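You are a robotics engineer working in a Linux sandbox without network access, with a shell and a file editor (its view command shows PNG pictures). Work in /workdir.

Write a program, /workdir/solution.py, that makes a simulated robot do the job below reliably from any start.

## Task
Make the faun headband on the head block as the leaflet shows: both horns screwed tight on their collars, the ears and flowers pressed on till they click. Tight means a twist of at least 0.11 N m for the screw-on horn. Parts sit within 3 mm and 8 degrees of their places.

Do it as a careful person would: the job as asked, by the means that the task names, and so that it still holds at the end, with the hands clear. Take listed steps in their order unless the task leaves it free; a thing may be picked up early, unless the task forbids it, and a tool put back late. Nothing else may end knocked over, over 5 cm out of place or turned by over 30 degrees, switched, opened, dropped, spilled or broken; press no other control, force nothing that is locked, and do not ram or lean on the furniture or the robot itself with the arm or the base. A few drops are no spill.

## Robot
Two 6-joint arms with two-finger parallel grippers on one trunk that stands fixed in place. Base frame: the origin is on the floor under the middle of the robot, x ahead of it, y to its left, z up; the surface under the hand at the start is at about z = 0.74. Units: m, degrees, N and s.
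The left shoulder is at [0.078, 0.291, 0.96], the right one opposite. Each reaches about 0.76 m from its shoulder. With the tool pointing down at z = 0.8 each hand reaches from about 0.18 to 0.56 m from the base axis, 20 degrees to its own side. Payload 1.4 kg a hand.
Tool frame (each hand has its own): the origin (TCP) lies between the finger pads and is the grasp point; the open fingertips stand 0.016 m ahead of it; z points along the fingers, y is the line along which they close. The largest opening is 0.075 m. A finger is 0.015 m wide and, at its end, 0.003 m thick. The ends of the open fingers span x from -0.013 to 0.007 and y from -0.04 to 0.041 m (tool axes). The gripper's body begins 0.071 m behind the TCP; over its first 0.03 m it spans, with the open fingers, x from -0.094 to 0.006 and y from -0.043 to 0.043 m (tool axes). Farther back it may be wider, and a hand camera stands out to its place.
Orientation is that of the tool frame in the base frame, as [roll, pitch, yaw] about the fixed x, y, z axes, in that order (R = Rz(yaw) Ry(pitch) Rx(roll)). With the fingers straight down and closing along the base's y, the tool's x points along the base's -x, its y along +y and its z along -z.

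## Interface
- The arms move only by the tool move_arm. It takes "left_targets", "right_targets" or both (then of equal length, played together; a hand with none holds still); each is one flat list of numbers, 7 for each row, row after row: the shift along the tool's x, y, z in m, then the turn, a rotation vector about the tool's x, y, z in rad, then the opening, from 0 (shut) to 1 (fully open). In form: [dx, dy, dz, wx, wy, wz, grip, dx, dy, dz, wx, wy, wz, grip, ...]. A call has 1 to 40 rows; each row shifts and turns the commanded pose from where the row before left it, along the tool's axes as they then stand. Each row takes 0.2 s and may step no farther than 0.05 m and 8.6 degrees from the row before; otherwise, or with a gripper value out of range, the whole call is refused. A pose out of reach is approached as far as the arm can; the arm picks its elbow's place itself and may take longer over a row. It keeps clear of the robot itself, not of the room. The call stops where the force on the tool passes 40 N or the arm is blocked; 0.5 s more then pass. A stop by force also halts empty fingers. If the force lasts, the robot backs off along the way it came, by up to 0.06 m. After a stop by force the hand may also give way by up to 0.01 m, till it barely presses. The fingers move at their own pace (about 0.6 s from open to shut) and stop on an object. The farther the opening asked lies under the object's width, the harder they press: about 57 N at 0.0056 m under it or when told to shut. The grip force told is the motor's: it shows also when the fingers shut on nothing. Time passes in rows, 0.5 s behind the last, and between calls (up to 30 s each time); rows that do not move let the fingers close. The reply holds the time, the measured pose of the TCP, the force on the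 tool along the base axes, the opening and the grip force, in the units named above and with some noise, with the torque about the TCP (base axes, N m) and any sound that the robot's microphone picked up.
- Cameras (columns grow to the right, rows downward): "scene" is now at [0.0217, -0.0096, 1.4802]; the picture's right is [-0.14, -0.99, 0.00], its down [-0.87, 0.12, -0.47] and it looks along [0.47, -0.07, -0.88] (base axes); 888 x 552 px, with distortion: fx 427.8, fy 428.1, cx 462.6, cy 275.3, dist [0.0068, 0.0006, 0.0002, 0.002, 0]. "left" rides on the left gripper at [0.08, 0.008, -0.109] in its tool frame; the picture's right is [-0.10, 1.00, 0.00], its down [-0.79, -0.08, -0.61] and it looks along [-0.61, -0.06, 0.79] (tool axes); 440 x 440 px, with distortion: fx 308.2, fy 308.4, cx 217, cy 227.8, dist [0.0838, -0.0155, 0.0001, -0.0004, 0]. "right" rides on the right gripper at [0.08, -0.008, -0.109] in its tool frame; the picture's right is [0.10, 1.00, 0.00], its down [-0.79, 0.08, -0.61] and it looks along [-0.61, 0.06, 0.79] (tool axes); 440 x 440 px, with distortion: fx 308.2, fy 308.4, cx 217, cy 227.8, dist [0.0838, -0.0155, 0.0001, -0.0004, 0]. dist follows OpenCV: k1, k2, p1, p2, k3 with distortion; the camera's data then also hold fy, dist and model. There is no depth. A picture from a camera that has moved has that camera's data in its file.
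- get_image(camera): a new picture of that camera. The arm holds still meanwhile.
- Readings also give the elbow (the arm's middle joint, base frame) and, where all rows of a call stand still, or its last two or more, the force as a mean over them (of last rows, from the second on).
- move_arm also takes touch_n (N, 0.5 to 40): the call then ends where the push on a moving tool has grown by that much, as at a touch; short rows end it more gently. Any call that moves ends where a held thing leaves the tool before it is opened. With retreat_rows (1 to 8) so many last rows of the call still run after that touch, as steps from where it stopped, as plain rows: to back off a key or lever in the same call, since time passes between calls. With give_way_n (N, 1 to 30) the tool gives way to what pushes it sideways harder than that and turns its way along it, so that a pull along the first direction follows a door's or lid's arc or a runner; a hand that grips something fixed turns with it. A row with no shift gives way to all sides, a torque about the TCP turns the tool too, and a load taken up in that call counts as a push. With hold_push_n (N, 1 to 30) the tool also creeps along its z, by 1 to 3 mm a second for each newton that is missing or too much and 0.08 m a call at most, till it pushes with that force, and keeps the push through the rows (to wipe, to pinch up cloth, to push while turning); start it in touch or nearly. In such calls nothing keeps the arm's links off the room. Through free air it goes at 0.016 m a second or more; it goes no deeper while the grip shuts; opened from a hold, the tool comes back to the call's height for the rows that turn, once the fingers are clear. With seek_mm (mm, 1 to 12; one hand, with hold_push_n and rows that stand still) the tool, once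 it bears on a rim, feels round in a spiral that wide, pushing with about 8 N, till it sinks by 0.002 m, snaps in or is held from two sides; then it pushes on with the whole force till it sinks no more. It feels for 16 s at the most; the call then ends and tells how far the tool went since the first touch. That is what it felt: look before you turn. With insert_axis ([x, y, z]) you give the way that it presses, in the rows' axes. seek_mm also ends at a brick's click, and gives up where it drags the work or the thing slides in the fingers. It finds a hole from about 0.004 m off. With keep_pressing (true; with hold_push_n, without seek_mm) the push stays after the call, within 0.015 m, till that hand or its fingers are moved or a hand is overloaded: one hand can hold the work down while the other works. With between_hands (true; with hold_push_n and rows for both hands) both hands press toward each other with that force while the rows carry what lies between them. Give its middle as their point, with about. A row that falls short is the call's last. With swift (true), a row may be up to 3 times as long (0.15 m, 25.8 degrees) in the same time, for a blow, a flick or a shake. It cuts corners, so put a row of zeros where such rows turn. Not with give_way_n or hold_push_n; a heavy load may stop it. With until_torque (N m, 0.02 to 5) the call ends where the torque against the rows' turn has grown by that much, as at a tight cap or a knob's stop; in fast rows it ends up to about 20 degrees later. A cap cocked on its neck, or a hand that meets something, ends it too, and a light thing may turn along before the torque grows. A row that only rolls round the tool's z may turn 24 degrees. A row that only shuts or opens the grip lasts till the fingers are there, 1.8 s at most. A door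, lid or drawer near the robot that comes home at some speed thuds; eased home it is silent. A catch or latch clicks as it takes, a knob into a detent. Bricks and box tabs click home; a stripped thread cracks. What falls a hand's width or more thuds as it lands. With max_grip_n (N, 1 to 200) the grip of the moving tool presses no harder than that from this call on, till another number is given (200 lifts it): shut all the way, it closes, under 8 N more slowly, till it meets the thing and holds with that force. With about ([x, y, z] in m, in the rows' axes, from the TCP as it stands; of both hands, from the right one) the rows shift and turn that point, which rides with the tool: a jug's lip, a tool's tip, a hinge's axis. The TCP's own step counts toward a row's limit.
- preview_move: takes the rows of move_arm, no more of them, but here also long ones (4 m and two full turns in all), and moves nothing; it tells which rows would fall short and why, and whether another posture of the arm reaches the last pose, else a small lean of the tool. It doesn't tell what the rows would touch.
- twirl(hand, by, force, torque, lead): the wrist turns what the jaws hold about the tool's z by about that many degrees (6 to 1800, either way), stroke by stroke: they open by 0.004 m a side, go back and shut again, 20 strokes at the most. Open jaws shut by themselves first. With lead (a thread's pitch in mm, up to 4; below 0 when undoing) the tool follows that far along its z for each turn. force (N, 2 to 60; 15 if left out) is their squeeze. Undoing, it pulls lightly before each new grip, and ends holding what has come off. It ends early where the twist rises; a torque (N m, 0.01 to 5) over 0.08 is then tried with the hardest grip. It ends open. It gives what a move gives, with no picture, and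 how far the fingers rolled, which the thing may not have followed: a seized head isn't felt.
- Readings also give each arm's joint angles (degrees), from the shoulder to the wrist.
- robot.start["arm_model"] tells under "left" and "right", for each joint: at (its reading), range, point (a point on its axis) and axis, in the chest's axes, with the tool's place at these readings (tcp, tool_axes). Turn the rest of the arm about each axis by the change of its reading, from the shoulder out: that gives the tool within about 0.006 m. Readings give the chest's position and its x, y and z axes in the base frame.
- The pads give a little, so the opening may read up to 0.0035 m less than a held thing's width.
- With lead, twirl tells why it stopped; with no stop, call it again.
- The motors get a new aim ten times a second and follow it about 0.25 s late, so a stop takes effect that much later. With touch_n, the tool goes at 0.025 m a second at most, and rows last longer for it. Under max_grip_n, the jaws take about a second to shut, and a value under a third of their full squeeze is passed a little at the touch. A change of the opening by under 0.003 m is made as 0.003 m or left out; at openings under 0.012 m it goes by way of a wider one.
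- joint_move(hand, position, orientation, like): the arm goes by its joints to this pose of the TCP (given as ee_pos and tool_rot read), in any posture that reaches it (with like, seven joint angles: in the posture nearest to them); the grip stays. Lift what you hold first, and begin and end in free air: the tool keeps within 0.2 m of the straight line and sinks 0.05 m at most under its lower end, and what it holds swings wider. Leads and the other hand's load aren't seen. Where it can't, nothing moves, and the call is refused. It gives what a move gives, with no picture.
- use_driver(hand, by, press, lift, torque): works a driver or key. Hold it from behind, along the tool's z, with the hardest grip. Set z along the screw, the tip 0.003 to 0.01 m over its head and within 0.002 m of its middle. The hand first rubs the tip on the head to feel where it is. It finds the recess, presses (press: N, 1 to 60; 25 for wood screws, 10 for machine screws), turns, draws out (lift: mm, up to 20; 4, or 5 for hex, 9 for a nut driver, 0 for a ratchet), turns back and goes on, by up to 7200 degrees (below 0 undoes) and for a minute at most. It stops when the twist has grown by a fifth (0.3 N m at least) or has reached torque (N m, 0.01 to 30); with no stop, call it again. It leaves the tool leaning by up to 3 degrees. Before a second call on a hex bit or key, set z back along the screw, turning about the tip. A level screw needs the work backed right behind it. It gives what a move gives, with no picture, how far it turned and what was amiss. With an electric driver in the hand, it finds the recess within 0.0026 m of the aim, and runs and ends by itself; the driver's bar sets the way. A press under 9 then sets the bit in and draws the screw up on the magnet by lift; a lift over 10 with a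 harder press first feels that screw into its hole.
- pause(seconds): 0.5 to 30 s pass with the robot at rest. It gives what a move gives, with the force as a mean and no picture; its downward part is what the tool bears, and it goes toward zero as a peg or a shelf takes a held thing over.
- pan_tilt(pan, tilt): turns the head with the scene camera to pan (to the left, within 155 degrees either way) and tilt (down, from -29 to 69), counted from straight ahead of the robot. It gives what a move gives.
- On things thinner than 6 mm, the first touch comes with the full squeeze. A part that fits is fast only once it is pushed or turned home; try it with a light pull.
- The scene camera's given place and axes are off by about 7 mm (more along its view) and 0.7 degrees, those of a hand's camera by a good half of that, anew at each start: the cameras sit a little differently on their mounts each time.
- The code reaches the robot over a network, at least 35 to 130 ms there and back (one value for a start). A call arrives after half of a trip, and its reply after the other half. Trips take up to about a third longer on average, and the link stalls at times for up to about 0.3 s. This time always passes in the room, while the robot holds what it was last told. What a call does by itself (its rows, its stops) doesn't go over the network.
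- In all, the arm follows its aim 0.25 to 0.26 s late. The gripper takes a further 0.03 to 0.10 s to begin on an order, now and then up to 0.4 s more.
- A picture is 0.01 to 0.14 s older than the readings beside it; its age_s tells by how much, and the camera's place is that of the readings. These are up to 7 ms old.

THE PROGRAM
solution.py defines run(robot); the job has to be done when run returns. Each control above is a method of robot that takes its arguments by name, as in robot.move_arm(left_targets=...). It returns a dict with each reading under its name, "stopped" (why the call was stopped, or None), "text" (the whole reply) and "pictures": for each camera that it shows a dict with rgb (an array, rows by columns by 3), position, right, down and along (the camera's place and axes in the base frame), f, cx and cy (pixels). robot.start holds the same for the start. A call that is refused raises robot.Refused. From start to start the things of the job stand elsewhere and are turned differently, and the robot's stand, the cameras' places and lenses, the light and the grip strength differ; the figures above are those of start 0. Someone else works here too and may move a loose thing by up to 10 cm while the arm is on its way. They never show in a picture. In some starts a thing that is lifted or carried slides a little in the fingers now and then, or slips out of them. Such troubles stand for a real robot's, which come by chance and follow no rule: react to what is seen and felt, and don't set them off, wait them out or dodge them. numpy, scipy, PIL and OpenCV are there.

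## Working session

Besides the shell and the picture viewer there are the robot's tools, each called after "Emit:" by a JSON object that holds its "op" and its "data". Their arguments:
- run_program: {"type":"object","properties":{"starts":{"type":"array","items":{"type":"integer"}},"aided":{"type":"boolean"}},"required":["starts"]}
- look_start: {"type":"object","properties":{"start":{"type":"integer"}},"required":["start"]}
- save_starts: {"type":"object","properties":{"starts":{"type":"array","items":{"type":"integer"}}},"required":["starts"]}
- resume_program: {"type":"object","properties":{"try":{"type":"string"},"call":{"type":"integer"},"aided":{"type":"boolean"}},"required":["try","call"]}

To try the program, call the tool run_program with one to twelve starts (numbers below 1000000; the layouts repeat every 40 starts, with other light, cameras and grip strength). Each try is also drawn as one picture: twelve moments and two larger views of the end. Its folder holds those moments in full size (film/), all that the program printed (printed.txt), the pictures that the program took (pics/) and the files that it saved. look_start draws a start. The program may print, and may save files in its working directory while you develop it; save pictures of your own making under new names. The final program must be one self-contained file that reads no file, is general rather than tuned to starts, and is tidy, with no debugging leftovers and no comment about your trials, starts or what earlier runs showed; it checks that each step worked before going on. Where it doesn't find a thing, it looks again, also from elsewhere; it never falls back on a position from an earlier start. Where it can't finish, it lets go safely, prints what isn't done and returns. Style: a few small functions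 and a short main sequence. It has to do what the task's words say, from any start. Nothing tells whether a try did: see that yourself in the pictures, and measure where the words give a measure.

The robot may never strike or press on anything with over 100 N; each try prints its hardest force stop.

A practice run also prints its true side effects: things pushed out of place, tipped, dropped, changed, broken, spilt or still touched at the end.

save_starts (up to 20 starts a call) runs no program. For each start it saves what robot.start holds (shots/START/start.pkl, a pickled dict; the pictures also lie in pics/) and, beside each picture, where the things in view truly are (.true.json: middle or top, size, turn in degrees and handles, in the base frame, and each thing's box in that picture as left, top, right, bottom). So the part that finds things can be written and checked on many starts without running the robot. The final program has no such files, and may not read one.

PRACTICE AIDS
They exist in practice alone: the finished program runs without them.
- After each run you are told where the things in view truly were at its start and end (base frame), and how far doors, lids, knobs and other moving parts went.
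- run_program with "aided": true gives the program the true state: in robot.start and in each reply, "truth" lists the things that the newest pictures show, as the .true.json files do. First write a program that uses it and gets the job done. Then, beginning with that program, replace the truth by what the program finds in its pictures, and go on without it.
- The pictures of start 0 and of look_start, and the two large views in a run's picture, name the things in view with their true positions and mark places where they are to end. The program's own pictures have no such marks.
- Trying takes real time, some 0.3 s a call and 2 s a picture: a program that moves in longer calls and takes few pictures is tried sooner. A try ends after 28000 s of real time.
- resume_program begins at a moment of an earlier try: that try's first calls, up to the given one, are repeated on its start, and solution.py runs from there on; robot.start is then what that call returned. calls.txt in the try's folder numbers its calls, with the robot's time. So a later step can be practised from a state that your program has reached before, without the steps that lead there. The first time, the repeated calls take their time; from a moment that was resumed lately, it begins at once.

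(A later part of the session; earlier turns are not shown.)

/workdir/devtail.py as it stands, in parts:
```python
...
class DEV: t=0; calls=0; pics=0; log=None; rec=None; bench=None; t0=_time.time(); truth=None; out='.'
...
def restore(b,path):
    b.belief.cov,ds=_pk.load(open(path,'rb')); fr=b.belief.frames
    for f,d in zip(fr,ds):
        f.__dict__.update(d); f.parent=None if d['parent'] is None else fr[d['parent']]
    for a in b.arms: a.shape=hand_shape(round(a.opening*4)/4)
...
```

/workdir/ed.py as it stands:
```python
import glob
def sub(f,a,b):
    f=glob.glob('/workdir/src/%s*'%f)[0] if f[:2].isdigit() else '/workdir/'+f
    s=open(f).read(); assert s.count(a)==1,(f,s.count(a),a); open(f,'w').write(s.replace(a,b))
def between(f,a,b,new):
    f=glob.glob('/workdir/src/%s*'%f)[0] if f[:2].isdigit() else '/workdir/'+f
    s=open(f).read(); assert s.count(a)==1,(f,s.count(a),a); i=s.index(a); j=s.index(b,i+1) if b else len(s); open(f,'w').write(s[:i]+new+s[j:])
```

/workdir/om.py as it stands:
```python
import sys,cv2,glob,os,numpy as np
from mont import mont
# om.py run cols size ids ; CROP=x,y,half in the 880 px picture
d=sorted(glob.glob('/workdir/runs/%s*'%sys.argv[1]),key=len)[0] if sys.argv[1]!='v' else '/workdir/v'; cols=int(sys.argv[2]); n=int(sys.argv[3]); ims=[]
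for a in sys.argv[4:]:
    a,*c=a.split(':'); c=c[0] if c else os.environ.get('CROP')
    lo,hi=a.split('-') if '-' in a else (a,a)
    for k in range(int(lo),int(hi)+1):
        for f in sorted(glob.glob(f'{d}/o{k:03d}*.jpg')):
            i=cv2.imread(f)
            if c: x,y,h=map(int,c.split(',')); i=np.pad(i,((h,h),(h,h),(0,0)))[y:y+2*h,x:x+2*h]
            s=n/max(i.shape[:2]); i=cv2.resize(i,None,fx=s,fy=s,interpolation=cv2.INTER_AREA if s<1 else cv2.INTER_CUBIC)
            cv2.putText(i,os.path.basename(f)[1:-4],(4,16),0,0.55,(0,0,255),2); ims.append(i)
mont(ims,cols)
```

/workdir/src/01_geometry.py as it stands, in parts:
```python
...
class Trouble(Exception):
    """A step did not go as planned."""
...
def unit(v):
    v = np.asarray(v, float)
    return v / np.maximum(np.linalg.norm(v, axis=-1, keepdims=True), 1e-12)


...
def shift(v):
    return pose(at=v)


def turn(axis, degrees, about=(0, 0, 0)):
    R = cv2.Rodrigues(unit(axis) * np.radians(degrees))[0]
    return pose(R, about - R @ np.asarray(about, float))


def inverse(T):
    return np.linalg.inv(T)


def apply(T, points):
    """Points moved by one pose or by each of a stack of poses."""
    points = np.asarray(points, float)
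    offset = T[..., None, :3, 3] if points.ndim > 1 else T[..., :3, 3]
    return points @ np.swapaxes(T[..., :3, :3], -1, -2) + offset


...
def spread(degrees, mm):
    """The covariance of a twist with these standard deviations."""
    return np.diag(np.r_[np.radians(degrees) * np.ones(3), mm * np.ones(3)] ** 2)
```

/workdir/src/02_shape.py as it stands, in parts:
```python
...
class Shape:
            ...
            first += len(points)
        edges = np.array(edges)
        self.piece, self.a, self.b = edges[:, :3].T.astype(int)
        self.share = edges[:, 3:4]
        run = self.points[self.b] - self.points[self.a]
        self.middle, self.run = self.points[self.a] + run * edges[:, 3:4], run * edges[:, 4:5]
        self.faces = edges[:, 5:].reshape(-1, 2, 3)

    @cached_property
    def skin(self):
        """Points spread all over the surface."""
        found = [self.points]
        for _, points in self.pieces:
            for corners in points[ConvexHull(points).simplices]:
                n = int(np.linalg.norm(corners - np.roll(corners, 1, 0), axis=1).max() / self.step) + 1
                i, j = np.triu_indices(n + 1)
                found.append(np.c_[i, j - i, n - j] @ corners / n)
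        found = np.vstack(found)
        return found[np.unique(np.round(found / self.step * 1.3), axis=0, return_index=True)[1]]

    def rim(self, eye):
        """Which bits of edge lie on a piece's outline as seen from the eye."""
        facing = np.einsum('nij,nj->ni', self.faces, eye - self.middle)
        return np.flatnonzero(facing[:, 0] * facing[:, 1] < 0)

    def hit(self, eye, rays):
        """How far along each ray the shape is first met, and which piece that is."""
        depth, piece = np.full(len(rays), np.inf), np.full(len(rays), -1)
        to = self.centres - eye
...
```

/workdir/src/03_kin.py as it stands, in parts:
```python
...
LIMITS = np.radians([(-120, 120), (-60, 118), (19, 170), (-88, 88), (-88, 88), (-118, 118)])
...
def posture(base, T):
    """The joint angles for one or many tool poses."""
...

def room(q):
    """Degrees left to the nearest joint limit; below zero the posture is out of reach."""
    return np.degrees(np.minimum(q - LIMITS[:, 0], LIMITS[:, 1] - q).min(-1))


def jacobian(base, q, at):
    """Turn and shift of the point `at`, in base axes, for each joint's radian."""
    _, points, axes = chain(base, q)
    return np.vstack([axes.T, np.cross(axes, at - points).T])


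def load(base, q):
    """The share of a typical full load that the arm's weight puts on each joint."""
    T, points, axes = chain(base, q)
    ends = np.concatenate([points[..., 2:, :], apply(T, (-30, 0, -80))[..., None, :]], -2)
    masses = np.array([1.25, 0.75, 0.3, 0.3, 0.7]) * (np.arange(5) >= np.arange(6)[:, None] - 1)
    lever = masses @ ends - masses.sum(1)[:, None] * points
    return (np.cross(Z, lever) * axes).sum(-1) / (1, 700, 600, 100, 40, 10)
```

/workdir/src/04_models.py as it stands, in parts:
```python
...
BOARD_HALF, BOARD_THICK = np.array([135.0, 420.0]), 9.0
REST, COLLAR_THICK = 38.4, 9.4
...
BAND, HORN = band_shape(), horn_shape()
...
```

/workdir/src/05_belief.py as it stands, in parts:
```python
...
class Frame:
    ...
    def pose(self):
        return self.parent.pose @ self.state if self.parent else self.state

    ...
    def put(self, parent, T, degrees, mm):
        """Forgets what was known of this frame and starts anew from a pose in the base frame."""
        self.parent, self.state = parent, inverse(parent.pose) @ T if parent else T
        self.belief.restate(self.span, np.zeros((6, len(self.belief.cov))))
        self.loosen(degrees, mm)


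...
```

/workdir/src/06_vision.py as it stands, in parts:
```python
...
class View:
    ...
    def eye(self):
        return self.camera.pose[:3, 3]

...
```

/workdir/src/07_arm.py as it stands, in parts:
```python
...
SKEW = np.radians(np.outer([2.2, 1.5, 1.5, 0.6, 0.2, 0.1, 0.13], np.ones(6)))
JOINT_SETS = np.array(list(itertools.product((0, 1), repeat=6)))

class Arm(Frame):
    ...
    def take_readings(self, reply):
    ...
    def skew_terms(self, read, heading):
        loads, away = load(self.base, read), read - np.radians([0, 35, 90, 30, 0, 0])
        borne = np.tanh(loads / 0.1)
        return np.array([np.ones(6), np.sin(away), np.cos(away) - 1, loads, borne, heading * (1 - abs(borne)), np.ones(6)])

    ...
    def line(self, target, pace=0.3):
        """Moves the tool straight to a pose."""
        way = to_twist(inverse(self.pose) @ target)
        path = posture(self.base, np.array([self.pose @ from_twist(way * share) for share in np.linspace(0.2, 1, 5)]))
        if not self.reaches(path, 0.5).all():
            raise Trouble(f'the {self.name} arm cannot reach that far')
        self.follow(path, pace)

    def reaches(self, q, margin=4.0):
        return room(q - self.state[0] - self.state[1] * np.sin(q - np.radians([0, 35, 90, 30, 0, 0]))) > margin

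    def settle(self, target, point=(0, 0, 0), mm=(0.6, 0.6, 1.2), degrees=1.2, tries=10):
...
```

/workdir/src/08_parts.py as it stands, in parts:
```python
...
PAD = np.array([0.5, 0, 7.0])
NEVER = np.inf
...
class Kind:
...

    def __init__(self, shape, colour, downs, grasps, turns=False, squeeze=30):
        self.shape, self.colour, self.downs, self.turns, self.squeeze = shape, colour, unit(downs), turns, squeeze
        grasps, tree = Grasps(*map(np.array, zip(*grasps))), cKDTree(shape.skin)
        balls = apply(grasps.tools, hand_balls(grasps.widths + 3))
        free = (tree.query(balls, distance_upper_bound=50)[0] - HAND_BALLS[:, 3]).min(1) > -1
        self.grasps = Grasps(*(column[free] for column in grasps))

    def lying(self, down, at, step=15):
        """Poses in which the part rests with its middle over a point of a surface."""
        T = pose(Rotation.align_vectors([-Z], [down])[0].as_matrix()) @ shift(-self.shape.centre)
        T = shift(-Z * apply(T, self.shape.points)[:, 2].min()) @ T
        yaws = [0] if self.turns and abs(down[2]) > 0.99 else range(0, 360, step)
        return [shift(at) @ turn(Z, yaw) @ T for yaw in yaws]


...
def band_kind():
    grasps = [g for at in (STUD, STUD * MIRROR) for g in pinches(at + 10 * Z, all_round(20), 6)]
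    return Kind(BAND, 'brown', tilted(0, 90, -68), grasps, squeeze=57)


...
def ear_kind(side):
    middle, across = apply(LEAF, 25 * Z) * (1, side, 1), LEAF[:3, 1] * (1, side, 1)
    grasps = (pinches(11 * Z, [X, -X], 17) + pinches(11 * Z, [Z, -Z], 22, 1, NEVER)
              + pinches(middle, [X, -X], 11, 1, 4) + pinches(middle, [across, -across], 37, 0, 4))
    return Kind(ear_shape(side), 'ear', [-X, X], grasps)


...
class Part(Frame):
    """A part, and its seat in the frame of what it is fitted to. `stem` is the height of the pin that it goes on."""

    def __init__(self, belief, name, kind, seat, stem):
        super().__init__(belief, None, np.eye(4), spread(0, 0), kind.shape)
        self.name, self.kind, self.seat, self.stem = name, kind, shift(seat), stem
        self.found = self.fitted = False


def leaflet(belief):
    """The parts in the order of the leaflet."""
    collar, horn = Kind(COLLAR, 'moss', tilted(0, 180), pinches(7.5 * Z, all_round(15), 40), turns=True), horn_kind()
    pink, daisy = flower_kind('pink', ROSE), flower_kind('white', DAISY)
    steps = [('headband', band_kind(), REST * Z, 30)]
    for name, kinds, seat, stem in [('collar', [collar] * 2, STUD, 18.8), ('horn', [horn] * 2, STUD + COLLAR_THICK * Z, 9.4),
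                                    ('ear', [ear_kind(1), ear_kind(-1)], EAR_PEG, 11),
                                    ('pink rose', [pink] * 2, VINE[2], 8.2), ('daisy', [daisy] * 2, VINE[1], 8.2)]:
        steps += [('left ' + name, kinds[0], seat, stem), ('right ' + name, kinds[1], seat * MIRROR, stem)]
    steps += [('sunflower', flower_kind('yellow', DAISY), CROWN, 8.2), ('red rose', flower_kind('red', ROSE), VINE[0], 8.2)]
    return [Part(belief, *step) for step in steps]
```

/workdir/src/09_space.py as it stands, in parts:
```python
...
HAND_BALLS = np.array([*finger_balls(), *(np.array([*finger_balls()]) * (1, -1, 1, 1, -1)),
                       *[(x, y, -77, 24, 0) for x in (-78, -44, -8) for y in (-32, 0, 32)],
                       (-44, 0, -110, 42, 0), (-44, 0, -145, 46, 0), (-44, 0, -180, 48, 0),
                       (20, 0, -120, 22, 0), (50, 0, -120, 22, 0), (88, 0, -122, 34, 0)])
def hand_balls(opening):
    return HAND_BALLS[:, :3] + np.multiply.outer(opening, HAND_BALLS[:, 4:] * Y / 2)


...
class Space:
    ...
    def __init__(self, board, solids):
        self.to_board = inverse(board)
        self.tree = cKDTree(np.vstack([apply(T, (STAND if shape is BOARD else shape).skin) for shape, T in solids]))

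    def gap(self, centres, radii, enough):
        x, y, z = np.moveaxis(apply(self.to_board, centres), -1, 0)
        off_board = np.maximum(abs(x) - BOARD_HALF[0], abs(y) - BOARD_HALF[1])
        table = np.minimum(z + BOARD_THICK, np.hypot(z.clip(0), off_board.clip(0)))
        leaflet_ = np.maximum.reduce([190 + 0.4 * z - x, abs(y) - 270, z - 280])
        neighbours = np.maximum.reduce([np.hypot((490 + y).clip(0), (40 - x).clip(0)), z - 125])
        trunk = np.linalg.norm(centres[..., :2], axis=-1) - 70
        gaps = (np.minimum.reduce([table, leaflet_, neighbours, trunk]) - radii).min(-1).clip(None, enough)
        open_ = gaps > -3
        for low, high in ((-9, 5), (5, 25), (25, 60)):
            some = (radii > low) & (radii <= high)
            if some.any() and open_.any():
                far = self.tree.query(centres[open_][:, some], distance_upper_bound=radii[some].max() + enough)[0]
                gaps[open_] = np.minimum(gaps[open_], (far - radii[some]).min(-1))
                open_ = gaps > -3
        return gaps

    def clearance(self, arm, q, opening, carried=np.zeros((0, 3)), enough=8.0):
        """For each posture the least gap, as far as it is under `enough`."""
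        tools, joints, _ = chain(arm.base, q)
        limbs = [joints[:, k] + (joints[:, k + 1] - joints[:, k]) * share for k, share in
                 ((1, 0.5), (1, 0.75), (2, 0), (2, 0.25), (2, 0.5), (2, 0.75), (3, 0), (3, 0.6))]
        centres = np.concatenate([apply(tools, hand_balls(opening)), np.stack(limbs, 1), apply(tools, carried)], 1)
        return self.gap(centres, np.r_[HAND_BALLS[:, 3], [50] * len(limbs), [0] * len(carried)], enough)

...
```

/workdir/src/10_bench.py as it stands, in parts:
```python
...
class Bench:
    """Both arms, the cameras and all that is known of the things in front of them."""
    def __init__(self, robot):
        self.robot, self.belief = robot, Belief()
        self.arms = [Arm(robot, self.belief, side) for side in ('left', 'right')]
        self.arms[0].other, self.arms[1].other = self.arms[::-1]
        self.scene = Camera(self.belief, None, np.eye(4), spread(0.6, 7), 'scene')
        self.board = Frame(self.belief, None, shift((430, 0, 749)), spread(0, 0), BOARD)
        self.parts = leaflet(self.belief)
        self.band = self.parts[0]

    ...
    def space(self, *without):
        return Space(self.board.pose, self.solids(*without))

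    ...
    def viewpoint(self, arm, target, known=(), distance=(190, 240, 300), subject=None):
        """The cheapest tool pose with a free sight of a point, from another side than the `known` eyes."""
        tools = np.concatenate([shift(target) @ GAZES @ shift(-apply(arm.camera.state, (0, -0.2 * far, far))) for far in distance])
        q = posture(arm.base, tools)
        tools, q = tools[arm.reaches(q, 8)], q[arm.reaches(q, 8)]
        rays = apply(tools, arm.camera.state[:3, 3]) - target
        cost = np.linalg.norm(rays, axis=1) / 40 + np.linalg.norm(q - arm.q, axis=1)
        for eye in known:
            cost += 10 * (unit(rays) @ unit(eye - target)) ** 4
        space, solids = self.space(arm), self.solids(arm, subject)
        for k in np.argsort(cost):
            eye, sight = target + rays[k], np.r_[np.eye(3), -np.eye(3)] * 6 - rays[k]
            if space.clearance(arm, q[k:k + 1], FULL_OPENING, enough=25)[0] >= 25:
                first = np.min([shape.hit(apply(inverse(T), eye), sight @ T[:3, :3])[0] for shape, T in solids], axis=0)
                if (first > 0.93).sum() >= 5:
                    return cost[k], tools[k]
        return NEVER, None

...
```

View /workdir/start0/pics/000_scene.png

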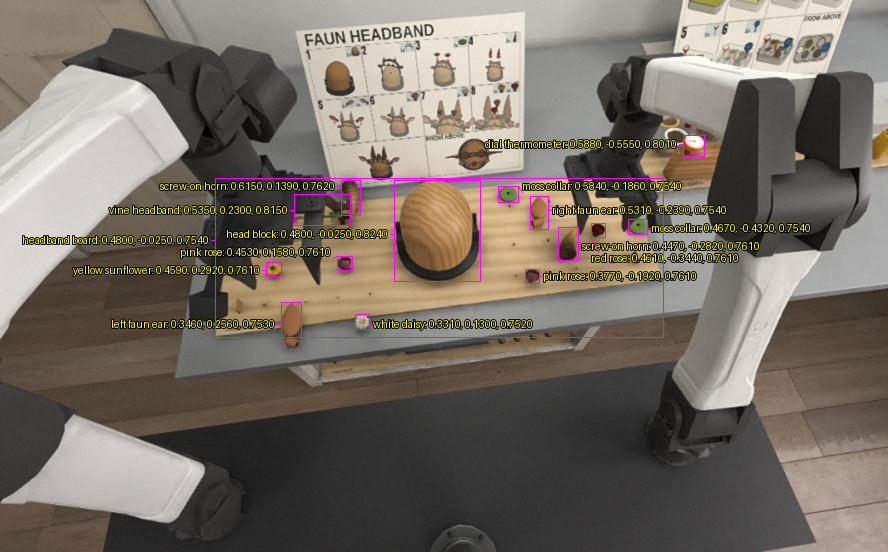

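```bash
cd /workdir && ls runs runs/008_start0 | head -80 && cut -c1-220 runs/008_start0/log.txt | grep -v "joints allow" | head -120
```

```text
runs:
002_start1
004_start5
005_start18
006_start22
006_start31
006_start36
007_start22
007_start31
008_start0

runs/008_start0:
calls.txt
ck98.pkl
film
film.png
log.txt
o001f.jpg
o004.jpg
o005.jpg
o006.jpg
o007.jpg
o008.jpg
o009.jpg
o010.jpg
o013.jpg
o014.jpg
o015.jpg
o016.jpg
o017.jpg
o018.jpg
o019.jpg
o020.jpg
o021.jpg
o022.jpg
o023.jpg
o024.jpg
o025.jpg
o026.jpg
o027.jpg
o028.jpg
o029.jpg
o030.jpg
o031.jpg
o032.jpg
o033.jpg
o034.jpg
o035.jpg
o036.jpg
o037.jpg
o038.jpg
o039.jpg
o040.jpg
o041.jpg
o042.jpg
o043.jpg
o044.jpg
o045.jpg
pics
printed.txt
rec.pkl
solution.py
[  15.2 c8]  spot headband True [540. 230. 815.] tilt 1.0
[  15.2 c8]  spot left collar True [ 475. -435.  753.] tilt 1.0
[  15.2 c8]  spot right collar True [ 594. -188.  753.] tilt 3.0
[  15.2 c8]  spot left horn True [628. 139. 757.] tilt 101.0
[  15.2 c8]  spot right horn True [ 455. -284.  761.] tilt 99.0
[  15.2 c8]  spot left ear True [351. 254. 758.] tilt 86.0
[  15.2 c8]  spot right ear True [ 538. -240.  757.] tilt 91.0
[  15.2 c8]  spot left pink rose True [469. 160. 761.] tilt 63.0
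[  15.2 c8]  spot right pink rose True [ 384. -193.  761.] tilt 2.0
[  15.2 c8]  spot left daisy True [417. 434. 752.] tilt 1.0
[  15.2 c8]  spot right daisy True [331. 111. 752.] tilt 1.0
[  15.2 c8]  spot sunflower True [466. 291. 761.] tilt 2.0
[  15.2 c8]  spot red rose True [ 468. -345.  762.] tilt 0.0
[  27.7 c14]  pic4 left fix [-0.  0.  0.  0. -0.  0.] 
[  32.0 c16]  pic5 left fix [0. 0. 0. 0. 0. 0.] 
[  34.9 c18]  pic6 left fix [ 0.1 -0.4  2.1  2.1 -3.3  2.5] board:0.94
[  40.8 c20]  pic7 left fix [-0.2  0.   0.5  2.7  0.7  0.7] board:0.00 headband:0.00 Lear:0.69 Ldaisy:0.00 sunflower:0.00
[  47.1 c22]  pic8 left fix [-0.2 -1.4  1.5 -1.9  1.  -4.7] board:0.35 headband:0.88 Lpink rose:0.24 sunflower:0.80
[  51.2 c24]  pic9 left fix [-0.2 -0.1  0.7  1.1  1.6 -0.4] board:0.95
[  55.1 c26]  pic10 left fix [-0.  0. -0. -0. -0.  0.] board:0.00
[  68.6 c33]  pic13 right fix [-2.4  0.6  2.5 -4.8 -4.4  3.5] board:0.95
[  72.6 c35]  pic14 right fix [ 0.2  0.2 -0.  -3.8 -4.3 -0. ] board:0.89
[  78.8 c37]  pic15 right fix [-0.1 -0.2  0.8 -1.5 -5.8  0.2] board:0.90
[  82.7 c39]  pic16 right fix [-0.3 -0.1 -0.6 -6.7  1.4  0.6] board:0.78 Lcollar:0.99 Rhorn:0.79 red rose:0.89
[  88.4 c41]  pic17 right fix [-0.2  0.4  0.3  1.   0.1  1. ] board:0.96 Lcollar:1.00 Rcollar:0.97 Rhorn:0.84 Rear:0.90 Rpink rose:1.00 red rose:0.97
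[  93.2 c43]  pic18 right fix [-0.1  0.  -0.5  0.6 -0.5 -0.4] board:0.97
[  96.9 c45]  pic19 right fix [ 0.  -0.1 -0.3  1.2 -0.7  0.7] board:0.98
[ 102.3 c46] left [[-0.73 -0.65  0.99 -0.94 -0.01  2.59]
 [ 0.78  0.59 -0.48 -0.26  0.27 -0.37]
 [-0.38  0.08  0.16  0.04 -0.36  0.43]
 [ 0.    0.14  0.09  0.06 -0.02  0.29]
 [ 0.   -0.01  0.01 -0.05 -0.02  0.08]
 [ 0.01  0.   -0.    0.    0.   -0.01]
 [-0.   -0.    0.    0.   -0.    0.  ]] [ -28.5  -31.3   91.9   77.3    7.9 -110.4] [ 0.18 -0.05 -0.07]
[ 102.3 c46] right [[-2.1   0.05 -0.14  1.59 -2.58  0.36]
 [-0.13 -0.6   0.16  0.25  0.71 -0.13]
 [-0.9   0.4  -0.11 -0.09 -0.18 -0.41]
 [ 0.    0.28  0.39  0.16  0.35  0.26]
 [ 0.    0.   -0.    0.09 -0.03  0.03]
 [-0.03  0.   -0.   -0.02 -0.    0.  ]
 [ 0.    0.    0.   -0.    0.   -0.  ]] [ -30.2  -27.6   81.3   79.3   -9.5 -106.4] [ 0.12 -0.02 -0.07]
[ 106.0 c48]  pic20 left fix [-0.1 -0.3  0.3 -1.3  1.3 -0.6] board:0.00 headband:0.00 Lpink rose:0.48 sunflower:0.74
[ 113.0 c50]  pic21 right fix [-0.2  0.6 -0.2  2.9  1.   0.7] board:0.89 headband:0.92 Lhorn:0.68 Lear:0.96 Lpink rose:0.35 sunflower:0.89
[ 119.2 c52]  pic22 right fix [ 0.2 -0.2 -0.  -1.5 -0.2 -1.4] board:0.99 Lcollar:0.91 red rose:0.86
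[ 123.6 c54]  pic23 right fix [ 0.1  0.   0.2 -1.5 -0.7 -1.2] board:0.79 Lcollar:0.98 Rhorn:0.75 Rear:0.81 red rose:0.79
[ 127.5 c56]  pic24 right fix [ 0.1  0.2 -0.5 -1.1 -1.3  0.1] board:0.86 Rcollar:0.96 Rear:0.94
[ 132.6 c58]  pic25 right fix [-0.1 -0.1  0.1 -0.7 -0.   0. ] board:0.90 Rcollar:0.95 Rear:0.91
[ 137.3 c60]  pic26 right fix [ 0.2  0.3 -0.3  2.6  0.   2.3] board:0.88 headband:0.92 Lhorn:0.66 Lpink rose:0.37
[ 140.4 c62]  pic27 right fix [ 0.1  0.   0.2  0.7 -2.3 -0.2] board:0.89 headband:0.90 Lhorn:0.71 Lpink rose:0.57 sunflower:0.87
[ 146.5 c64]  pic28 right fix [-0.  -0.1  0.4 -0.1 -0.7  0. ] board:0.92 Lcollar:0.97 Rhorn:0.84 Rear:0.91 Rpink rose:0.77 red rose:0.92
[ 150.4 c66]  pic29 right fix [ 0.1  0.1  0.  -0.7 -0.1 -1. ] board:0.93 Rhorn:0.76 Rear:0.87 Rpink rose:0.96 red rose:0.92
[ 153.4 c68]  pic30 left fix [-0.1  0.  -0.1 -0.3 -0.1 -0.8] board:0.00 Lear:0.83 Lpink rose:0.30 Rdaisy:0.21
[ 158.0 c70]  pic31 left fix [ 0.2 -0.2 -0.3 -1.2 -1.3 -1.2] board:0.00 Lear:0.00 Ldaisy:0.28 sunflower:0.70
[ 160.4 c72]  pic32 right fix [ 0.2  0.1 -0.   0.4 -0.5 -1.1] board:0.90 Rcollar:0.97 Rhorn:0.80 Rear:0.90 Rpink rose:0.91
[ 165.6 c74]  pic33 right fix [-0.  -0.1  0.1 -0.3 -0.3 -0.3] board:0.98 Rcollar:0.98 Rhorn:0.94 Rear:0.86
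[ 168.1 c76]  pic34 left fix [ 0.1  0.1 -0.2 -1.1 -1.1 -0.6] board:0.89 headband:0.93 Lhorn:0.59 Lear:0.95 Lpink rose:0.30 sunflower:0.94
[ 172.6 c78]  pic35 left fix [-0.1 -0.2 -0.2 -0.8  0.6 -0.3] board:0.87 headband:0.92 Lhorn:0.34 Lpink rose:0.18
[ 175.4 c80]  pic36 right fix [ 0.  -0.   0.2 -0.3 -0.3  0.2] board:0.99 Rhorn:0.94 Rear:1.00 Rpink rose:0.93
[ 179.3 c82]  pic37 right fix [ 0.3  0.3 -0.1  1.1 -1.3  1.5] board:0.85 Rcollar:0.99 Rhorn:0.94 Rear:0.85 Rpink rose:0.91 red rose:0.97
[ 182.8 c84]  pic38 left fix [ 0.2 -0.5  0.2 -2.9 -1.8 -0.2] board:0.91
[ 188.4 c86]  pic39 left fix [ 0.  0.  0.  0. -0.  0.] 
[ 190.3 c87]   TEXT move_arm None ["right hand out of reach, approached as far as the arm can: row 6 (row 6: the arm would meet the robot's body; short by 0.014 m and 2.0 degrees)"]
[ 190.3 c88]  pic40 right fix [ 0.2  0.1 -0.   0.5 -0.7  1.5] board:0.91 Lpink rose:0.16
[ 193.9 c90]  pic41 left fix [-0.  0. -0.  0. -0.  0.] 
[ 196.7 c92]  pic42 left fix [ 0. -0.  0.  0. -0.  0.] 
[ 201.4 c94]  pic43 left fix [-0.  0. -0.  0. -0.  0.] 
[ 206.6 c96]  pic44 right fix [-0.2 -0.2  0.2 -1.4  1.2 -0.8] board:1.00 Lcollar:1.00
[ 209.9 c98]  pic45 right fix [ 0.   0.  -0.   0.1 -0.1  0.1] Lcollar:1.00
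[ 209.9 c98] left [[-0.75 -1.61  0.98 -0.89  0.08  2.86]
 [ 0.2  -0.09 -0.81 -0.81  0.    0.2 ]
 [ 0.34 -0.5  -0.38  0.16  0.05 -0.1 ]
 [ 0.    0.65  0.3  -0.02  0.12  0.23]
 [ 0.   -0.01  0.01 -0.03  0.04  0.07]
 [-0.01  0.   -0.   -0.01 -0.01 -0.  ]
 [-0.   -0.   -0.   -0.    0.   -0.  ]] [ -28.6  -31.3   91.9   78.4    7.9 -112.2] [ 0.17 -0.05 -0.04]
[ 209.9 c98] right [[-1.91  0.03  0.13  1.57 -2.45  0.71]
 [-0.05 -0.26 -0.06 -0.01  0.25 -0.07]
 [-0.18  0.41 -0.68 -0.4   0.45 -0.12]
 [ 0.    0.26  0.55  0.23 -0.03  0.  ]
 [ 0.    0.    0.    0.1   0.12  0.01]
 [ 0.02  0.   -0.   -0.02 -0.   -0.01]
 [-0.   -0.01 -0.01 -0.01 -0.    0.  ]] [ -30.2  -27.5   81.3   79.    -9.6 -106.4] [ 0.14 -0.02 -0.06]
[ 209.9 c98] board [  0.2   0.4  -1.2 475.3 -29.  748.7]
[ 209.9 c98] END headband True [532.3 225.  815.7] 1.0
[ 209.9 c98] END left collar True [ 453.4 -436.7  752.2] 0.0
[ 209.9 c98] END right collar True [ 576.4 -192.4  752.7] 1.0
[ 209.9 c98] END left horn True [614.6 134.6 758. ] 96.0
[ 209.9 c98] END right horn True [ 437.1 -285.4  759.5] 103.0
[ 209.9 c98] END left ear True [346.6 254.4 754.8] 88.0
[ 209.9 c98] END right ear True [ 522.1 -244.2  751.9] 90.0
[ 209.9 c98] END left pink rose True [459.2 155.4 761.2] 55.0
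[ 209.9 c98] END right pink rose True [ 368.8 -193.9  759.8] 1.0
[ 209.9 c98] END left daisy True [412.3 432.5 753. ] 1.0
[ 209.9 c98] END right daisy True [319.6 111.1 753.2] 2.0
[ 209.9 c98] END sunflower True [460.9 289.3 761. ] 1.0
[ 209.9 c98] END red rose True [ 449.4 -348.2  759.2] 0.0
[ 209.9 c98] CHECKPOINT end
```

```bash
cd /workdir && cat > lib.py <<'E'
import glob,pickle,sys,time,os
exec(''.join(open(f).read() for f in sorted(glob.glob('/workdir/src/*.py')))+open('/workdir/devtail.py').read())
DEV.out='/workdir/v'
def rundir(r): return sorted(glob.glob('/workdir/runs/%s*'%r),key=len)[0]
def records(r):
    f=open(rundir(r)+'/rec.pkl','rb'); out=[]
    while True:
        try: out.append(pickle.load(f))
        except EOFError: return out
class Replay:
    Refused=RuntimeError
    def __init__(s,r,first=0): s.rec=records(r); s.start=s.rec[0]; s.k=first
    def __getattr__(s,name):
        def f(**kw):
            s.k+=1; n,k,r=s.rec[s.k]; assert n==name,(s.k,n,name); return r
        return f
E
python -c "
from ed import *
sub('02','met = (enter < leave)','met = (0 < enter) & (enter < leave)')
sub('devtail.py',\"'right joints allow'\",\"'right joints allow','left joints allow'\")
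"
cat > a1.py <<'E'
from lib import *
R=Replay('008'); b=Bench(R)
for k,rec in enumerate(R.rec[1:],1):
    n,kw,r=rec
    if n=='move_arm':
        for a in b.arms: a.take_readings(r)
        L,Rr=b.arms
        def pts(a):
            j=a.joints; P=[j[1],j[2],j[3],j[4],apply(a.pose,(-44,0,-70)),apply(a.pose,(0,0,0))]
            return np.vstack([np.linspace(p,q,10,endpoint=False) for p,q in zip(P,P[1:])]+[a.camera.pose[:3,3]])
        A,B=pts(L),pts(Rr); D=np.linalg.norm(A[:,None]-B,axis=2); i,j=np.unravel_index(D.argmin(),D.shape)
        print(k,round(D.min()),i,j,'trunk',np.hypot(*A[10:,:2].T).min().round(),np.hypot(*B[10:,:2].T).min().round(),'reach' in r['text'])
        if 'out of reach' in r['text']: print(np.degrees(L.q),np.degrees(Rr.q),Rr.joints,Rr.pose,Rr.camera.pose[:3,3],len(kw['right_targets'])/7,r['text'])
E
python a1.py | tail -62
```

```text
36 617 0 0 trunk 326.0 388.0 False
38 629 0 0 trunk 326.0 464.0 False
40 482 2 30 trunk 326.0 275.0 False
42 488 8 50 trunk 326.0 307.0 False
44 284 3 50 trunk 326.0 212.0 False
46 632 0 0 trunk 326.0 323.0 False
47 619 0 0 trunk 342.0 323.0 False
49 189 49 46 trunk 342.0 238.0 False
51 579 49 30 trunk 342.0 391.0 False
53 615 0 0 trunk 342.0 445.0 False
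55 516 49 40 trunk 342.0 378.0 False
57 452 49 50 trunk 342.0 343.0 False
59 160 49 39 trunk 342.0 223.0 False
61 237 49 40 trunk 342.0 280.0 False
63 438 49 28 trunk 342.0 358.0 False
65 605 0 0 trunk 342.0 421.0 False
67 596 40 40 trunk 333.0 421.0 False
69 455 50 43 trunk 314.0 421.0 False
71 442 50 40 trunk 314.0 417.0 False
73 355 50 50 trunk 314.0 362.0 False
75 283 50 50 trunk 300.0 362.0 False
77 416 40 32 trunk 318.0 362.0 False
79 381 49 49 trunk 318.0 356.0 False
81 294 36 30 trunk 318.0 238.0 False
83 426 1 26 trunk 361.0 238.0 False
85 410 4 20 trunk 372.0 238.0 False
87 320 2 30 trunk 372.0 190.0 True
[  8.85  25.02 119.48  27.58 -11.92  91.  ] [ 61.21  29.46 114.55  17.05  42.61  49.29] [[  60.   -300.    959.9 ]
 [  69.63 -282.47  959.9 ]
 [ 132.18 -168.67 1189.76]
 [ 224.9     0.04 1026.77]
 [ 236.49   21.12  956.68]
 [ 236.49   21.12  956.68]] [[ -0.71  -0.01   0.71 323.17]
 [ -0.13   0.99  -0.12  -3.83]
 [ -0.7   -0.17  -0.7  810.32]
 [  0.     0.     0.     1.  ]] [190.05  -8.46 832.04] 13.0 t: 190.3
left_ee_pos: [0.3988, 0.4311, 0.8091]
left_tool_rot: [172.2, -11.9, 99.5]
left_ft_force: [-0.8, 0.0, 0.4]
left_wrist_torque: [-0.07, 0.03, 0.0]
left_width: 0.075
left_finger_force: 0.0
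left_joint angles: [-8.8, 25.0, 0.0, 119.5, 27.6, 101.9, -91.0]
left_elbow: [0.1899, 0.3201, 1.199]
right_ee_pos: [0.3231, -0.0039, 0.8104]
right_tool_rot: [-166.1, 44.2, -169.8]
right_ft_force: [-1.7, -5.4, 3.3]
right_wrist_torque: [-0.02, -0.07, -0.05]
right_width: 0.075
right_finger_force: 0.0
right_joint angles: [61.2, 29.5, 0.0, 114.5, 17.0, 132.6, 49.3]
right_elbow: [0.132, -0.1681, 1.1901]
right hand out of reach, approached as far as the arm can: row 6 (row 6: the arm would meet the robot's body; short by 0.014 m and 2.0 degrees)
right joints allow a turn about the tool's z of: [70.0, -170.0]
chest position: [-0.0, 0.0, 0.9599]
chest axes: [[1.0, 0.0, 0.0], [0.0, 1.0, 0.0], [0.0, 0.0, 1.0]]
head pan, tilt: [0.0, 56.0]
89 140 40 40 trunk 303.0 190.0 False
91 306 40 40 trunk 346.0 190.0 False
93 203 50 45 trunk 318.0 190.0 False
95 534 50 50 trunk 318.0 338.0 False
97 506 50 50 trunk 318.0 351.0 False
```

```bash
cd /workdir && cat > src/11_plan.py <<'E'


# ---------------------------------------------------------------- choosing grasps

LIFT, BACK, SPARE = 25, 30, 11
Leg = namedtuple('Leg', 'arm grasp end where')


class Planner:
    """Finds the cheapest chain of grasps that takes a part to its seat, by way of the table or the other hand."""

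    def __init__(self, bench, part):
        self.bench, self.part, self.grasps = bench, part, part.kind.grasps
        self.space = bench.space(part, *bench.arms)
        self.space.table_weight = 5

    def costs(self, T, rise=LIFT, extra=0.0):
        """For each arm and grasp, the cost of taking or leaving the part at a pose."""
        tools = T @ self.grasps.tools
        stops = np.array([tools, tools @ shift(-12 * Z), tools @ shift(-BACK * Z), shift(rise * Z) @ tools])
        costs = np.tile(self.grasps.risks + extra, (2, 1))
        for arm, cost in zip(self.bench.arms, costs):
            postures, gaps = posture(arm.base, stops), np.full(len(cost), 7.0)
            slack = arm.slack(postures).min(0)
            cost += np.where(slack > 4, 8 / slack.clip(4), NEVER)
            for q in postures:
                left = cost < NEVER
                gaps[left] = np.minimum(gaps[left], self.space.clearance(arm, q[left], self.grasps.widths[left] + SPARE, enough=7))
                cost[gaps < 0.3] = NEVER
            cost += 8 / (gaps.clip(0) + 0.7)
        return costs

    def seats(self):
        part = self.part
        yaws = range(0, 360, 15) if part.kind.turns or part.shape is HORN else [0]
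        seats = [part.seat @ turn(Z, yaw) for yaw in yaws]
        return seats, np.array([self.costs(part.host.pose @ seat, part.stem + 15, self.grasps.fitting) for seat in seats])

    def rests(self):
        """Poses on free spots of the board in which the part may be set down."""
        part, board = self.part, self.bench.board.pose
        downs = [-part.pose[2, :3]] if part.shape is HORN else part.kind.downs[:part.kind.steady]
        for side in (1, -1):
            spots = apply(board, [(x, y * side, 0) for x in range(-100, 41, 20) for y in range(140, 381, 20)])
            free = self.space.tree.query(spots)[0].clip(None, min(part.shape.radius, 70) + 15)
            inward = np.linalg.norm(spots[:, :2] - (370, 150 * side), axis=1)
            for _ in range(2):
                spot = spots[(free - inward / 15).argmax()]
                free[np.linalg.norm(spots - spot, axis=1) < 70] = 0
                for T in [T for down in downs for T in part.kind.lying(down, spot, 30)]:
                    feet = apply(inverse(board) @ T, part.shape.points)
                    if (abs(feet[feet[:, 2] < 4, :2]) < BOARD_HALF - 3).all() and self.space.tree.query(apply(T, part.shape.skin[::5]), distance_upper_bound=6)[0].min() > 6:
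                        yield T

    def meetings(self):
        """Poses in the air, over the board, in which the part may pass from hand to hand."""
        at = apply(self.bench.board.pose, (-90, 0, 0)) * X + 1040 * Z
        return [shift(at) @ turn(Y, lean) @ pose(R) for R in Rotation.create_group('O').as_matrix() for lean in (0, 45)]

    def over_table(self, totals, stations):
        """The costs after one more setting down, and for each grasp where it came from."""
        for T, costs in stations:
            arrive = totals + costs
            yield arrive.min() + costs + 3, np.broadcast_to(arrive.argmin(), totals.shape), T, 'table'

    def over_air(self, totals, stations):
        for T, costs in stations:
            arrive = (totals + costs)[:, :, None] + self.part.kind.crowding
            source = arrive.argmin(1) + np.array([[0], [totals.shape[1]]])
            yield arrive.min(1)[::-1] + costs + 4, source[::-1], T, 'air'

    def plan(self, first=None):
        """The legs of the way; `first` is the arm and grasp that hold the part already."""
        arms, (seats, endings) = self.bench.arms, self.seats()
        totals = self.costs(self.part.pose) + self.part.misses
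        if first:
            totals[:] = NEVER
            totals[arms.index(first[0]), first[1]] = 0
        ways, best, rests, meetings = np.full(totals.shape, None), (NEVER, None), None, None
        for regrasps in range(4):
            seat, a, g = np.unravel_index((totals + endings).argmin(), endings.shape)
            if totals[a, g] + endings[seat, a, g] < best[0]:
                best = totals[a, g] + endings[seat, a, g], [*(ways[a, g] or []), Leg(arms[a], g, seats[seat], 'seat')]
            if best[0] < 13 + 8 * regrasps or regrasps == 3:
                break
            if rests is None:
                rests = [(T, self.costs(T)) for T in self.rests()]
                meetings = [(T, self.costs(T, 0)) for T in self.meetings()]
            before = ways.copy()
            for reached, source, T, where in [*self.over_table(totals, rests), *self.over_air(totals, meetings)]:
                for a, g in np.argwhere(reached < totals):
                    came = np.unravel_index(source[a, g], totals.shape)
                    ways[a, g] = [*(before[came] or []), Leg(arms[came[0]], came[1], T, where)]
                totals = np.minimum(totals, reached)
        if best[1] is None:
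            raise Trouble('no grasp takes it to its seat')
        self.cost = best[0]
        return best[1]
E
python - <<'E'
from ed import *
sub('07','''    def reaches(self, q, margin=4.0):
        return room(q - self.state[0] - self.state[1] * np.sin(q - np.radians([0, 35, 90, 30, 0, 0]))) > margin
''','''    def slack(self, q):
        """Degrees left to the nearest joint limit; below zero the posture is out of reach."""
        read = q - self.state[0] - self.state[1] * np.sin(q - USUAL)
        return np.degrees(np.minimum(read - LIMITS[:, 0], LIMITS[:, 1] - read).min(-1))
''')
sub('07','read - np.radians([0, 35, 90, 30, 0, 0])','read - USUAL')
sub('07','JOINT_SETS =','USUAL = np.radians([0, 35, 90, 30, 0, 0])\nJOINT_SETS =')
sub('07','if not self.reaches(path, 0.5).all():','if self.slack(path).min() < 0.5:')
between('03','def room(q):','def jacobian','')
sub('10','tools, q = tools[arm.reaches(q, 8)], q[arm.reaches(q, 8)]','tools, q = tools[arm.slack(q) > 8], q[arm.slack(q) > 8]')
sub('09','self.to_board = inverse(board)','self.to_board, self.table_weight = inverse(board), 1')
sub('09','table = np.minimum(z','table = self.table_weight * np.minimum(z')
sub('09','''        gaps = (np.minimum.reduce([table, leaflet_, neighbours, trunk]) - radii).min(-1).clip(None, enough)''','''        gaps = np.minimum(table, np.minimum.reduce([leaflet_, neighbours, trunk]) - radii).min(-1).clip(None, enough)''')
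sub('09','table = self.table_weight * np.minimum(z + BOARD_THICK, np.hypot(z.clip(0), off_board.clip(0)))','table = np.minimum(z + BOARD_THICK, np.hypot(z.clip(0), off_board.clip(0))) - radii\n        table = table * np.where(radii < 5, self.table_weight, 1)')
sub('08','turns=False, squeeze=30):\n        self.shape, self.colour, self.downs, self.turns, self.squeeze = shape, colour, unit(downs), turns, squeeze','turns=False, squeeze=30, steady=1):\n        self.shape, self.colour, self.downs, self.steady = shape, colour, unit(downs), steady\n        self.turns, self.squeeze = turns, squeeze')
sub('08','''    def lying(self''','''    @cached_property
    def crowding(self):
        """For each two grasps, the cost of two hands using them at once."""
        balls, radii = np.float32(apply(self.grasps.tools, hand_balls(self.grasps.widths + SPARE / 2))), np.float32(HAND_BALLS[:, 3])
        at, along = apply(self.grasps.tools, PAD), self.grasps.tools[:, :3, 2]
        gaps, squares = np.zeros((len(balls), len(balls))), (balls ** 2).sum(-1)
        for k, own in enumerate(balls):
            apart = np.flatnonzero((along[:k] @ along[k] < 0.1) & (np.linalg.norm(at[:k] - at[k], axis=1) > 8))
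            far = np.sqrt((squares[apart, :, None] + squares[k] - 2 * balls[apart] @ own.T).clip(0))
            gaps[k, apart] = gaps[apart, k] = ((far - radii).min(2) - radii).min(1)
        return np.where(gaps > 2, 16 / gaps.clip(2), NEVER)

    def lying(self''')
sub('08',"[-X, X], grasps)","[-X, X], grasps, steady=2)")
sub('08','''    def __init__(self, belief, name, kind, seat, stem):
        super().__init__(belief, None, np.eye(4), spread(0, 0), kind.shape)
        self.name, self.kind, self.seat, self.stem = name, kind, shift(seat), stem
''','''    def __init__(self, host, name, kind, seat, stem):
        super().__init__(host.belief, None, np.eye(4), spread(0, 0), kind.shape)
        self.host, self.name, self.kind, self.seat, self.stem = host, name, kind, shift(seat), stem
        self.misses = np.zeros((2, len(kind.grasps.tools)))
''')
sub('08','def leaflet(belief):','def leaflet(board):')
sub('08',"steps = [('headband', band_kind(), REST * Z, 30)]","band, steps = Part(board, 'headband', band_kind(), REST * Z, 30), []")
sub('08','return [Part(belief, *step) for step in steps]','return [band] + [Part(band, *step) for step in steps]')
sub('10','leaflet(self.belief)','leaflet(self.board)')
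E
cat > a2.py <<'E'
from lib import *
R=Replay('008'); b=Bench(R); restore(b,rundir('008')+'/ck98.pkl')
for p in b.parts:
    t0=time.time()
    try:
        P=Planner(b,p); legs=P.plan()
        print(p.name,round(P.cost,1),round(time.time()-t0,1),'s'); T=p.pose
        for l in legs:
            G=p.kind.grasps; E=p.host.pose@l.end if l.where=='seat' else l.end
            print('   ',l.arm.name,l.where,'w',G.widths[l.grasp],np.degrees(posture(l.arm.base,T@G.tools[l.grasp])).round(),np.degrees(posture(l.arm.base,E@G.tools[l.grasp])).round(),'z',(T@G.tools[l.grasp])[:3,2],(E@G.tools[l.grasp])[:3,2]); T=E
    except Trouble as e: print(p.name,e,time.time()-t0)
    p.put(p.host,p.host.pose@p.seat,0,0)
E
python a2.py
```

```text
headband 2.3 0.2 s
    left seat w 6 [  1.  28. 100.  12.  22.  25.] [-35.  24.  99.  13.  -3.  -3.] z [ 0.6  -0.36 -0.71] [ 0.6  -0.36 -0.71]
left collar no grasp takes it to its seat 1.6307215690612793
right collar 3.9 0.7 s
    right seat w 40 [ 11.  68.  47.  54. -12. -45.] [ 29.  45.  57.  66.  -8. -29.] z [ 0.14  0.23 -0.96] [ 0.13  0.22 -0.97]
left horn 3.0 0.5 s
    left seat w 32 [-15.  61.  69.  11.  -4. -28.] [-15.  57.  61.  66.  60. -87.] z [ 0.61 -0.09 -0.78] [-0.25 -0.83 -0.5 ]
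right horn 3.0 1.7 s
    right seat w 32 [-1. 53. 81. 58. -7. 12.] [ 10.  33. 128. -72. -64.   1.] z [-0.2   0.12 -0.97] [0.28 0.96 0.  ]
left ear no grasp takes it to its seat 0.6804633140563965
right ear no grasp takes it to its seat 0.6687791347503662
left pink rose 5.8 1.1 s
    left seat w 27 [-18.  32. 117.   4.  -5. -39.] [-19.  42.  76.  62.  30. -93.] z [ 0.45 -0.07 -0.89] [-0.15 -0.48 -0.87]
right pink rose 2.7 1.1 s
    right seat w 27 [ 35.  26. 131.  13.  44.  75.] [ 18.  19. 107.  24. -36. -46.] z [ 0.49 -0.5  -0.71] [ 0.19  0.68 -0.71]
left daisy 2.5 1.8 s
    left seat w 27 [ 33.  30. 128.  -1.  40.  56.] [-48.  29.  87.  39. -38. -53.] z [ 0.6  -0.37 -0.71] [ 0.68  0.17 -0.71]
right daisy 2.4 1.6 s
    right seat w 27 [ 54.  46.  92.  17. -18. -30.] [36. 23. 92. 40. 17. 34.] z [-0.01  0.5  -0.87] [ 0.49 -0.01 -0.87]
sunflower 4.1 0.6 s
    left seat w 27 [ 11.  33. 120.   5.  41.  60.] [-45.  35.  77.  32. -29. -34.] z [ 0.4 -0.6 -0.7] [ 0.7  -0.01 -0.71]
red rose 2.4 0.9 s
    right seat w 27 [-19.  31. 124.   1. -39. -55.] [ 28.  20. 102.  24. -31. -36.] z [ 0.5   0.49 -0.71] [ 0.19  0.68 -0.71]
```

```bash
cd /workdir && cat > a3.py <<'E'
from lib import *
R=Replay('008'); b=Bench(R); restore(b,rundir('008')+'/ck98.pkl')
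for p in b.parts:
    print(p.name,'lowest',apply(p.state,p.shape.points)[:,2].min().round(1))
    if 'ear' in p.name:
        P=Planner(b,p); G=p.kind.grasps
        c=P.costs(p.pose); e=P.seats()[1][0]
        cr=p.kind.crowding
        for k in range(len(G.tools)):
            if min(c[:,k].min(),e[:,k].min())<NEVER: print(k,G.widths[k],'y',G.tools[k][:3,1],'z',G.tools[k][:3,2],c[:,k],e[:,k],(cr[k]<NEVER).sum())
    p.put(p.host,p.host.pose@p.seat,0,0)
E
python a3.py; python om.py 008 3 420 30:440,520,220 31:440,520,220 32:440,520,220 33:440,520,220 28:440,520,220 29:440,520,220
```

```text
headband lowest -0.1
left collar lowest -0.2
right collar lowest 0.3
left horn lowest -8.9
right horn lowest -0.6
left ear lowest -7.7
18 17 y [1. 0. 0.] z [ 0.   -0.71 -0.71] [inf inf] [1.45  inf] 0
22 17 y [-1.  0.  0.] z [ 0.   -0.26 -0.97] [inf inf] [3.47  inf] 0
69 11 y [1. 0. 0.] z [ 0.   -0.97 -0.26] [inf inf] [6.63  inf] 38
70 11 y [1. 0. 0.] z [ 0.   -0.87 -0.5 ] [inf inf] [6.32  inf] 38
71 11 y [1. 0. 0.] z [ 0.   -0.71 -0.71] [inf inf] [6.28  inf] 39
72 11 y [1. 0. 0.] z [ 0.   -0.5  -0.87] [inf inf] [6.38  inf] 38
74 11 y [-1.  0.  0.] z [ 0.  0. -1.] [inf inf] [8.66  inf] 36
75 11 y [-1.  0.  0.] z [ 0.   -0.26 -0.97] [inf inf] [6.9 inf] 37
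76 11 y [-1.  0.  0.] z [ 0.   -0.5  -0.87] [inf inf] [6.66  inf] 37
77 11 y [-1.  0.  0.] z [ 0.   -0.71 -0.71] [inf inf] [6.55  inf] 38
78 11 y [-1.  0.  0.] z [ 0.   -0.87 -0.5 ] [inf inf] [6.53  inf] 38
79 11 y [-1.  0.  0.] z [ 0.   -0.97 -0.26] [inf inf] [6.72  inf] 39
92 37 y [ 0.    0.46 -0.89] z [ 0.   -0.89 -0.46] [inf inf] [5.35  inf] 38
110 37 y [ 0.    0.46 -0.89] z [1. 0. 0.] [inf inf] [ inf 5.41] 30
111 37 y [ 0.    0.46 -0.89] z [ 0.97 -0.23 -0.12] [inf inf] [ inf 5.85] 34
112 37 y [ 0.    0.46 -0.89] z [ 0.87 -0.44 -0.23] [inf inf] [5.47  inf] 34
113 37 y [ 0.    0.46 -0.89] z [ 0.71 -0.63 -0.33] [inf inf] [5.31  inf] 37
114 37 y [ 0.    0.46 -0.89] z [ 0.5  -0.77 -0.4 ] [inf inf] [5.23  inf] 38
115 37 y [ 0.    0.46 -0.89] z [ 0.26 -0.86 -0.45] [inf inf] [5.3 inf] 39
119 37 y [ 0.   -0.46  0.89] z [ 0.71 -0.63 -0.33] [inf inf] [6.85  inf] 33
120 37 y [ 0.   -0.46  0.89] z [ 0.87 -0.44 -0.23] [inf inf] [6.39  inf] 30
right ear lowest -1.0
1 17 y [1. 0. 0.] z [ 0.    0.26 -0.97] [inf inf] [ inf 2.61] 0
2 17 y [1. 0. 0.] z [ 0.    0.97 -0.26] [inf inf] [ inf 2.05] 0
39 17 y [-1.  0.  0.] z [ 0.    0.71 -0.71] [inf inf] [ inf 1.45] 0
56 11 y [1. 0. 0.] z [ 0.  0. -1.] [inf inf] [ inf 7.55] 36
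57 11 y [1. 0. 0.] z [ 0.    0.26 -0.97] [inf inf] [ inf 6.49] 37
58 11 y [1. 0. 0.] z [ 0.    0.5  -0.87] [inf inf] [inf 6.4] 37
59 11 y [1. 0. 0.] z [ 0.    0.71 -0.71] [inf inf] [ inf 6.34] 38
60 11 y [1. 0. 0.] z [ 0.    0.87 -0.5 ] [inf inf] [inf 6.3] 38
61 11 y [1. 0. 0.] z [ 0.    0.97 -0.26] [inf inf] [ inf 6.55] 39
87 11 y [-1.  0.  0.] z [ 0.    0.97 -0.26] [inf inf] [ inf 6.55] 38
88 11 y [-1.  0.  0.] z [ 0.    0.87 -0.5 ] [inf inf] [inf 6.3] 38
89 11 y [-1.  0.  0.] z [ 0.    0.71 -0.71] [inf inf] [ inf 6.28] 39
90 11 y [-1.  0.  0.] z [ 0.    0.5  -0.87] [inf inf] [ inf 6.33] 38
116 37 y [0.   0.46 0.89] z [ 0.    0.89 -0.46] [inf inf] [ inf 5.33] 38
134 37 y [0.   0.46 0.89] z [ 1. -0.  0.] [inf inf] [5.39  inf] 30
135 37 y [0.   0.46 0.89] z [ 0.97  0.23 -0.12] [inf inf] [5.74  inf] 34
136 37 y [0.   0.46 0.89] z [ 0.87  0.44 -0.23] [inf inf] [ inf 5.61] 34
137 37 y [0.   0.46 0.89] z [ 0.71  0.63 -0.33] [inf inf] [ inf 5.35] 37
138 37 y [0.   0.46 0.89] z [ 0.5   0.77 -0.4 ] [inf inf] [ inf 5.24] 38
139 37 y [0.   0.46 0.89] z [ 0.26  0.86 -0.45] [inf inf] [inf 5.3] 39
left pink rose lowest -0.2
right pink rose lowest -1.2
left daisy lowest -9.3
right daisy lowest -8.7
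sunflower lowest -0.5
red rose lowest -0.6
```

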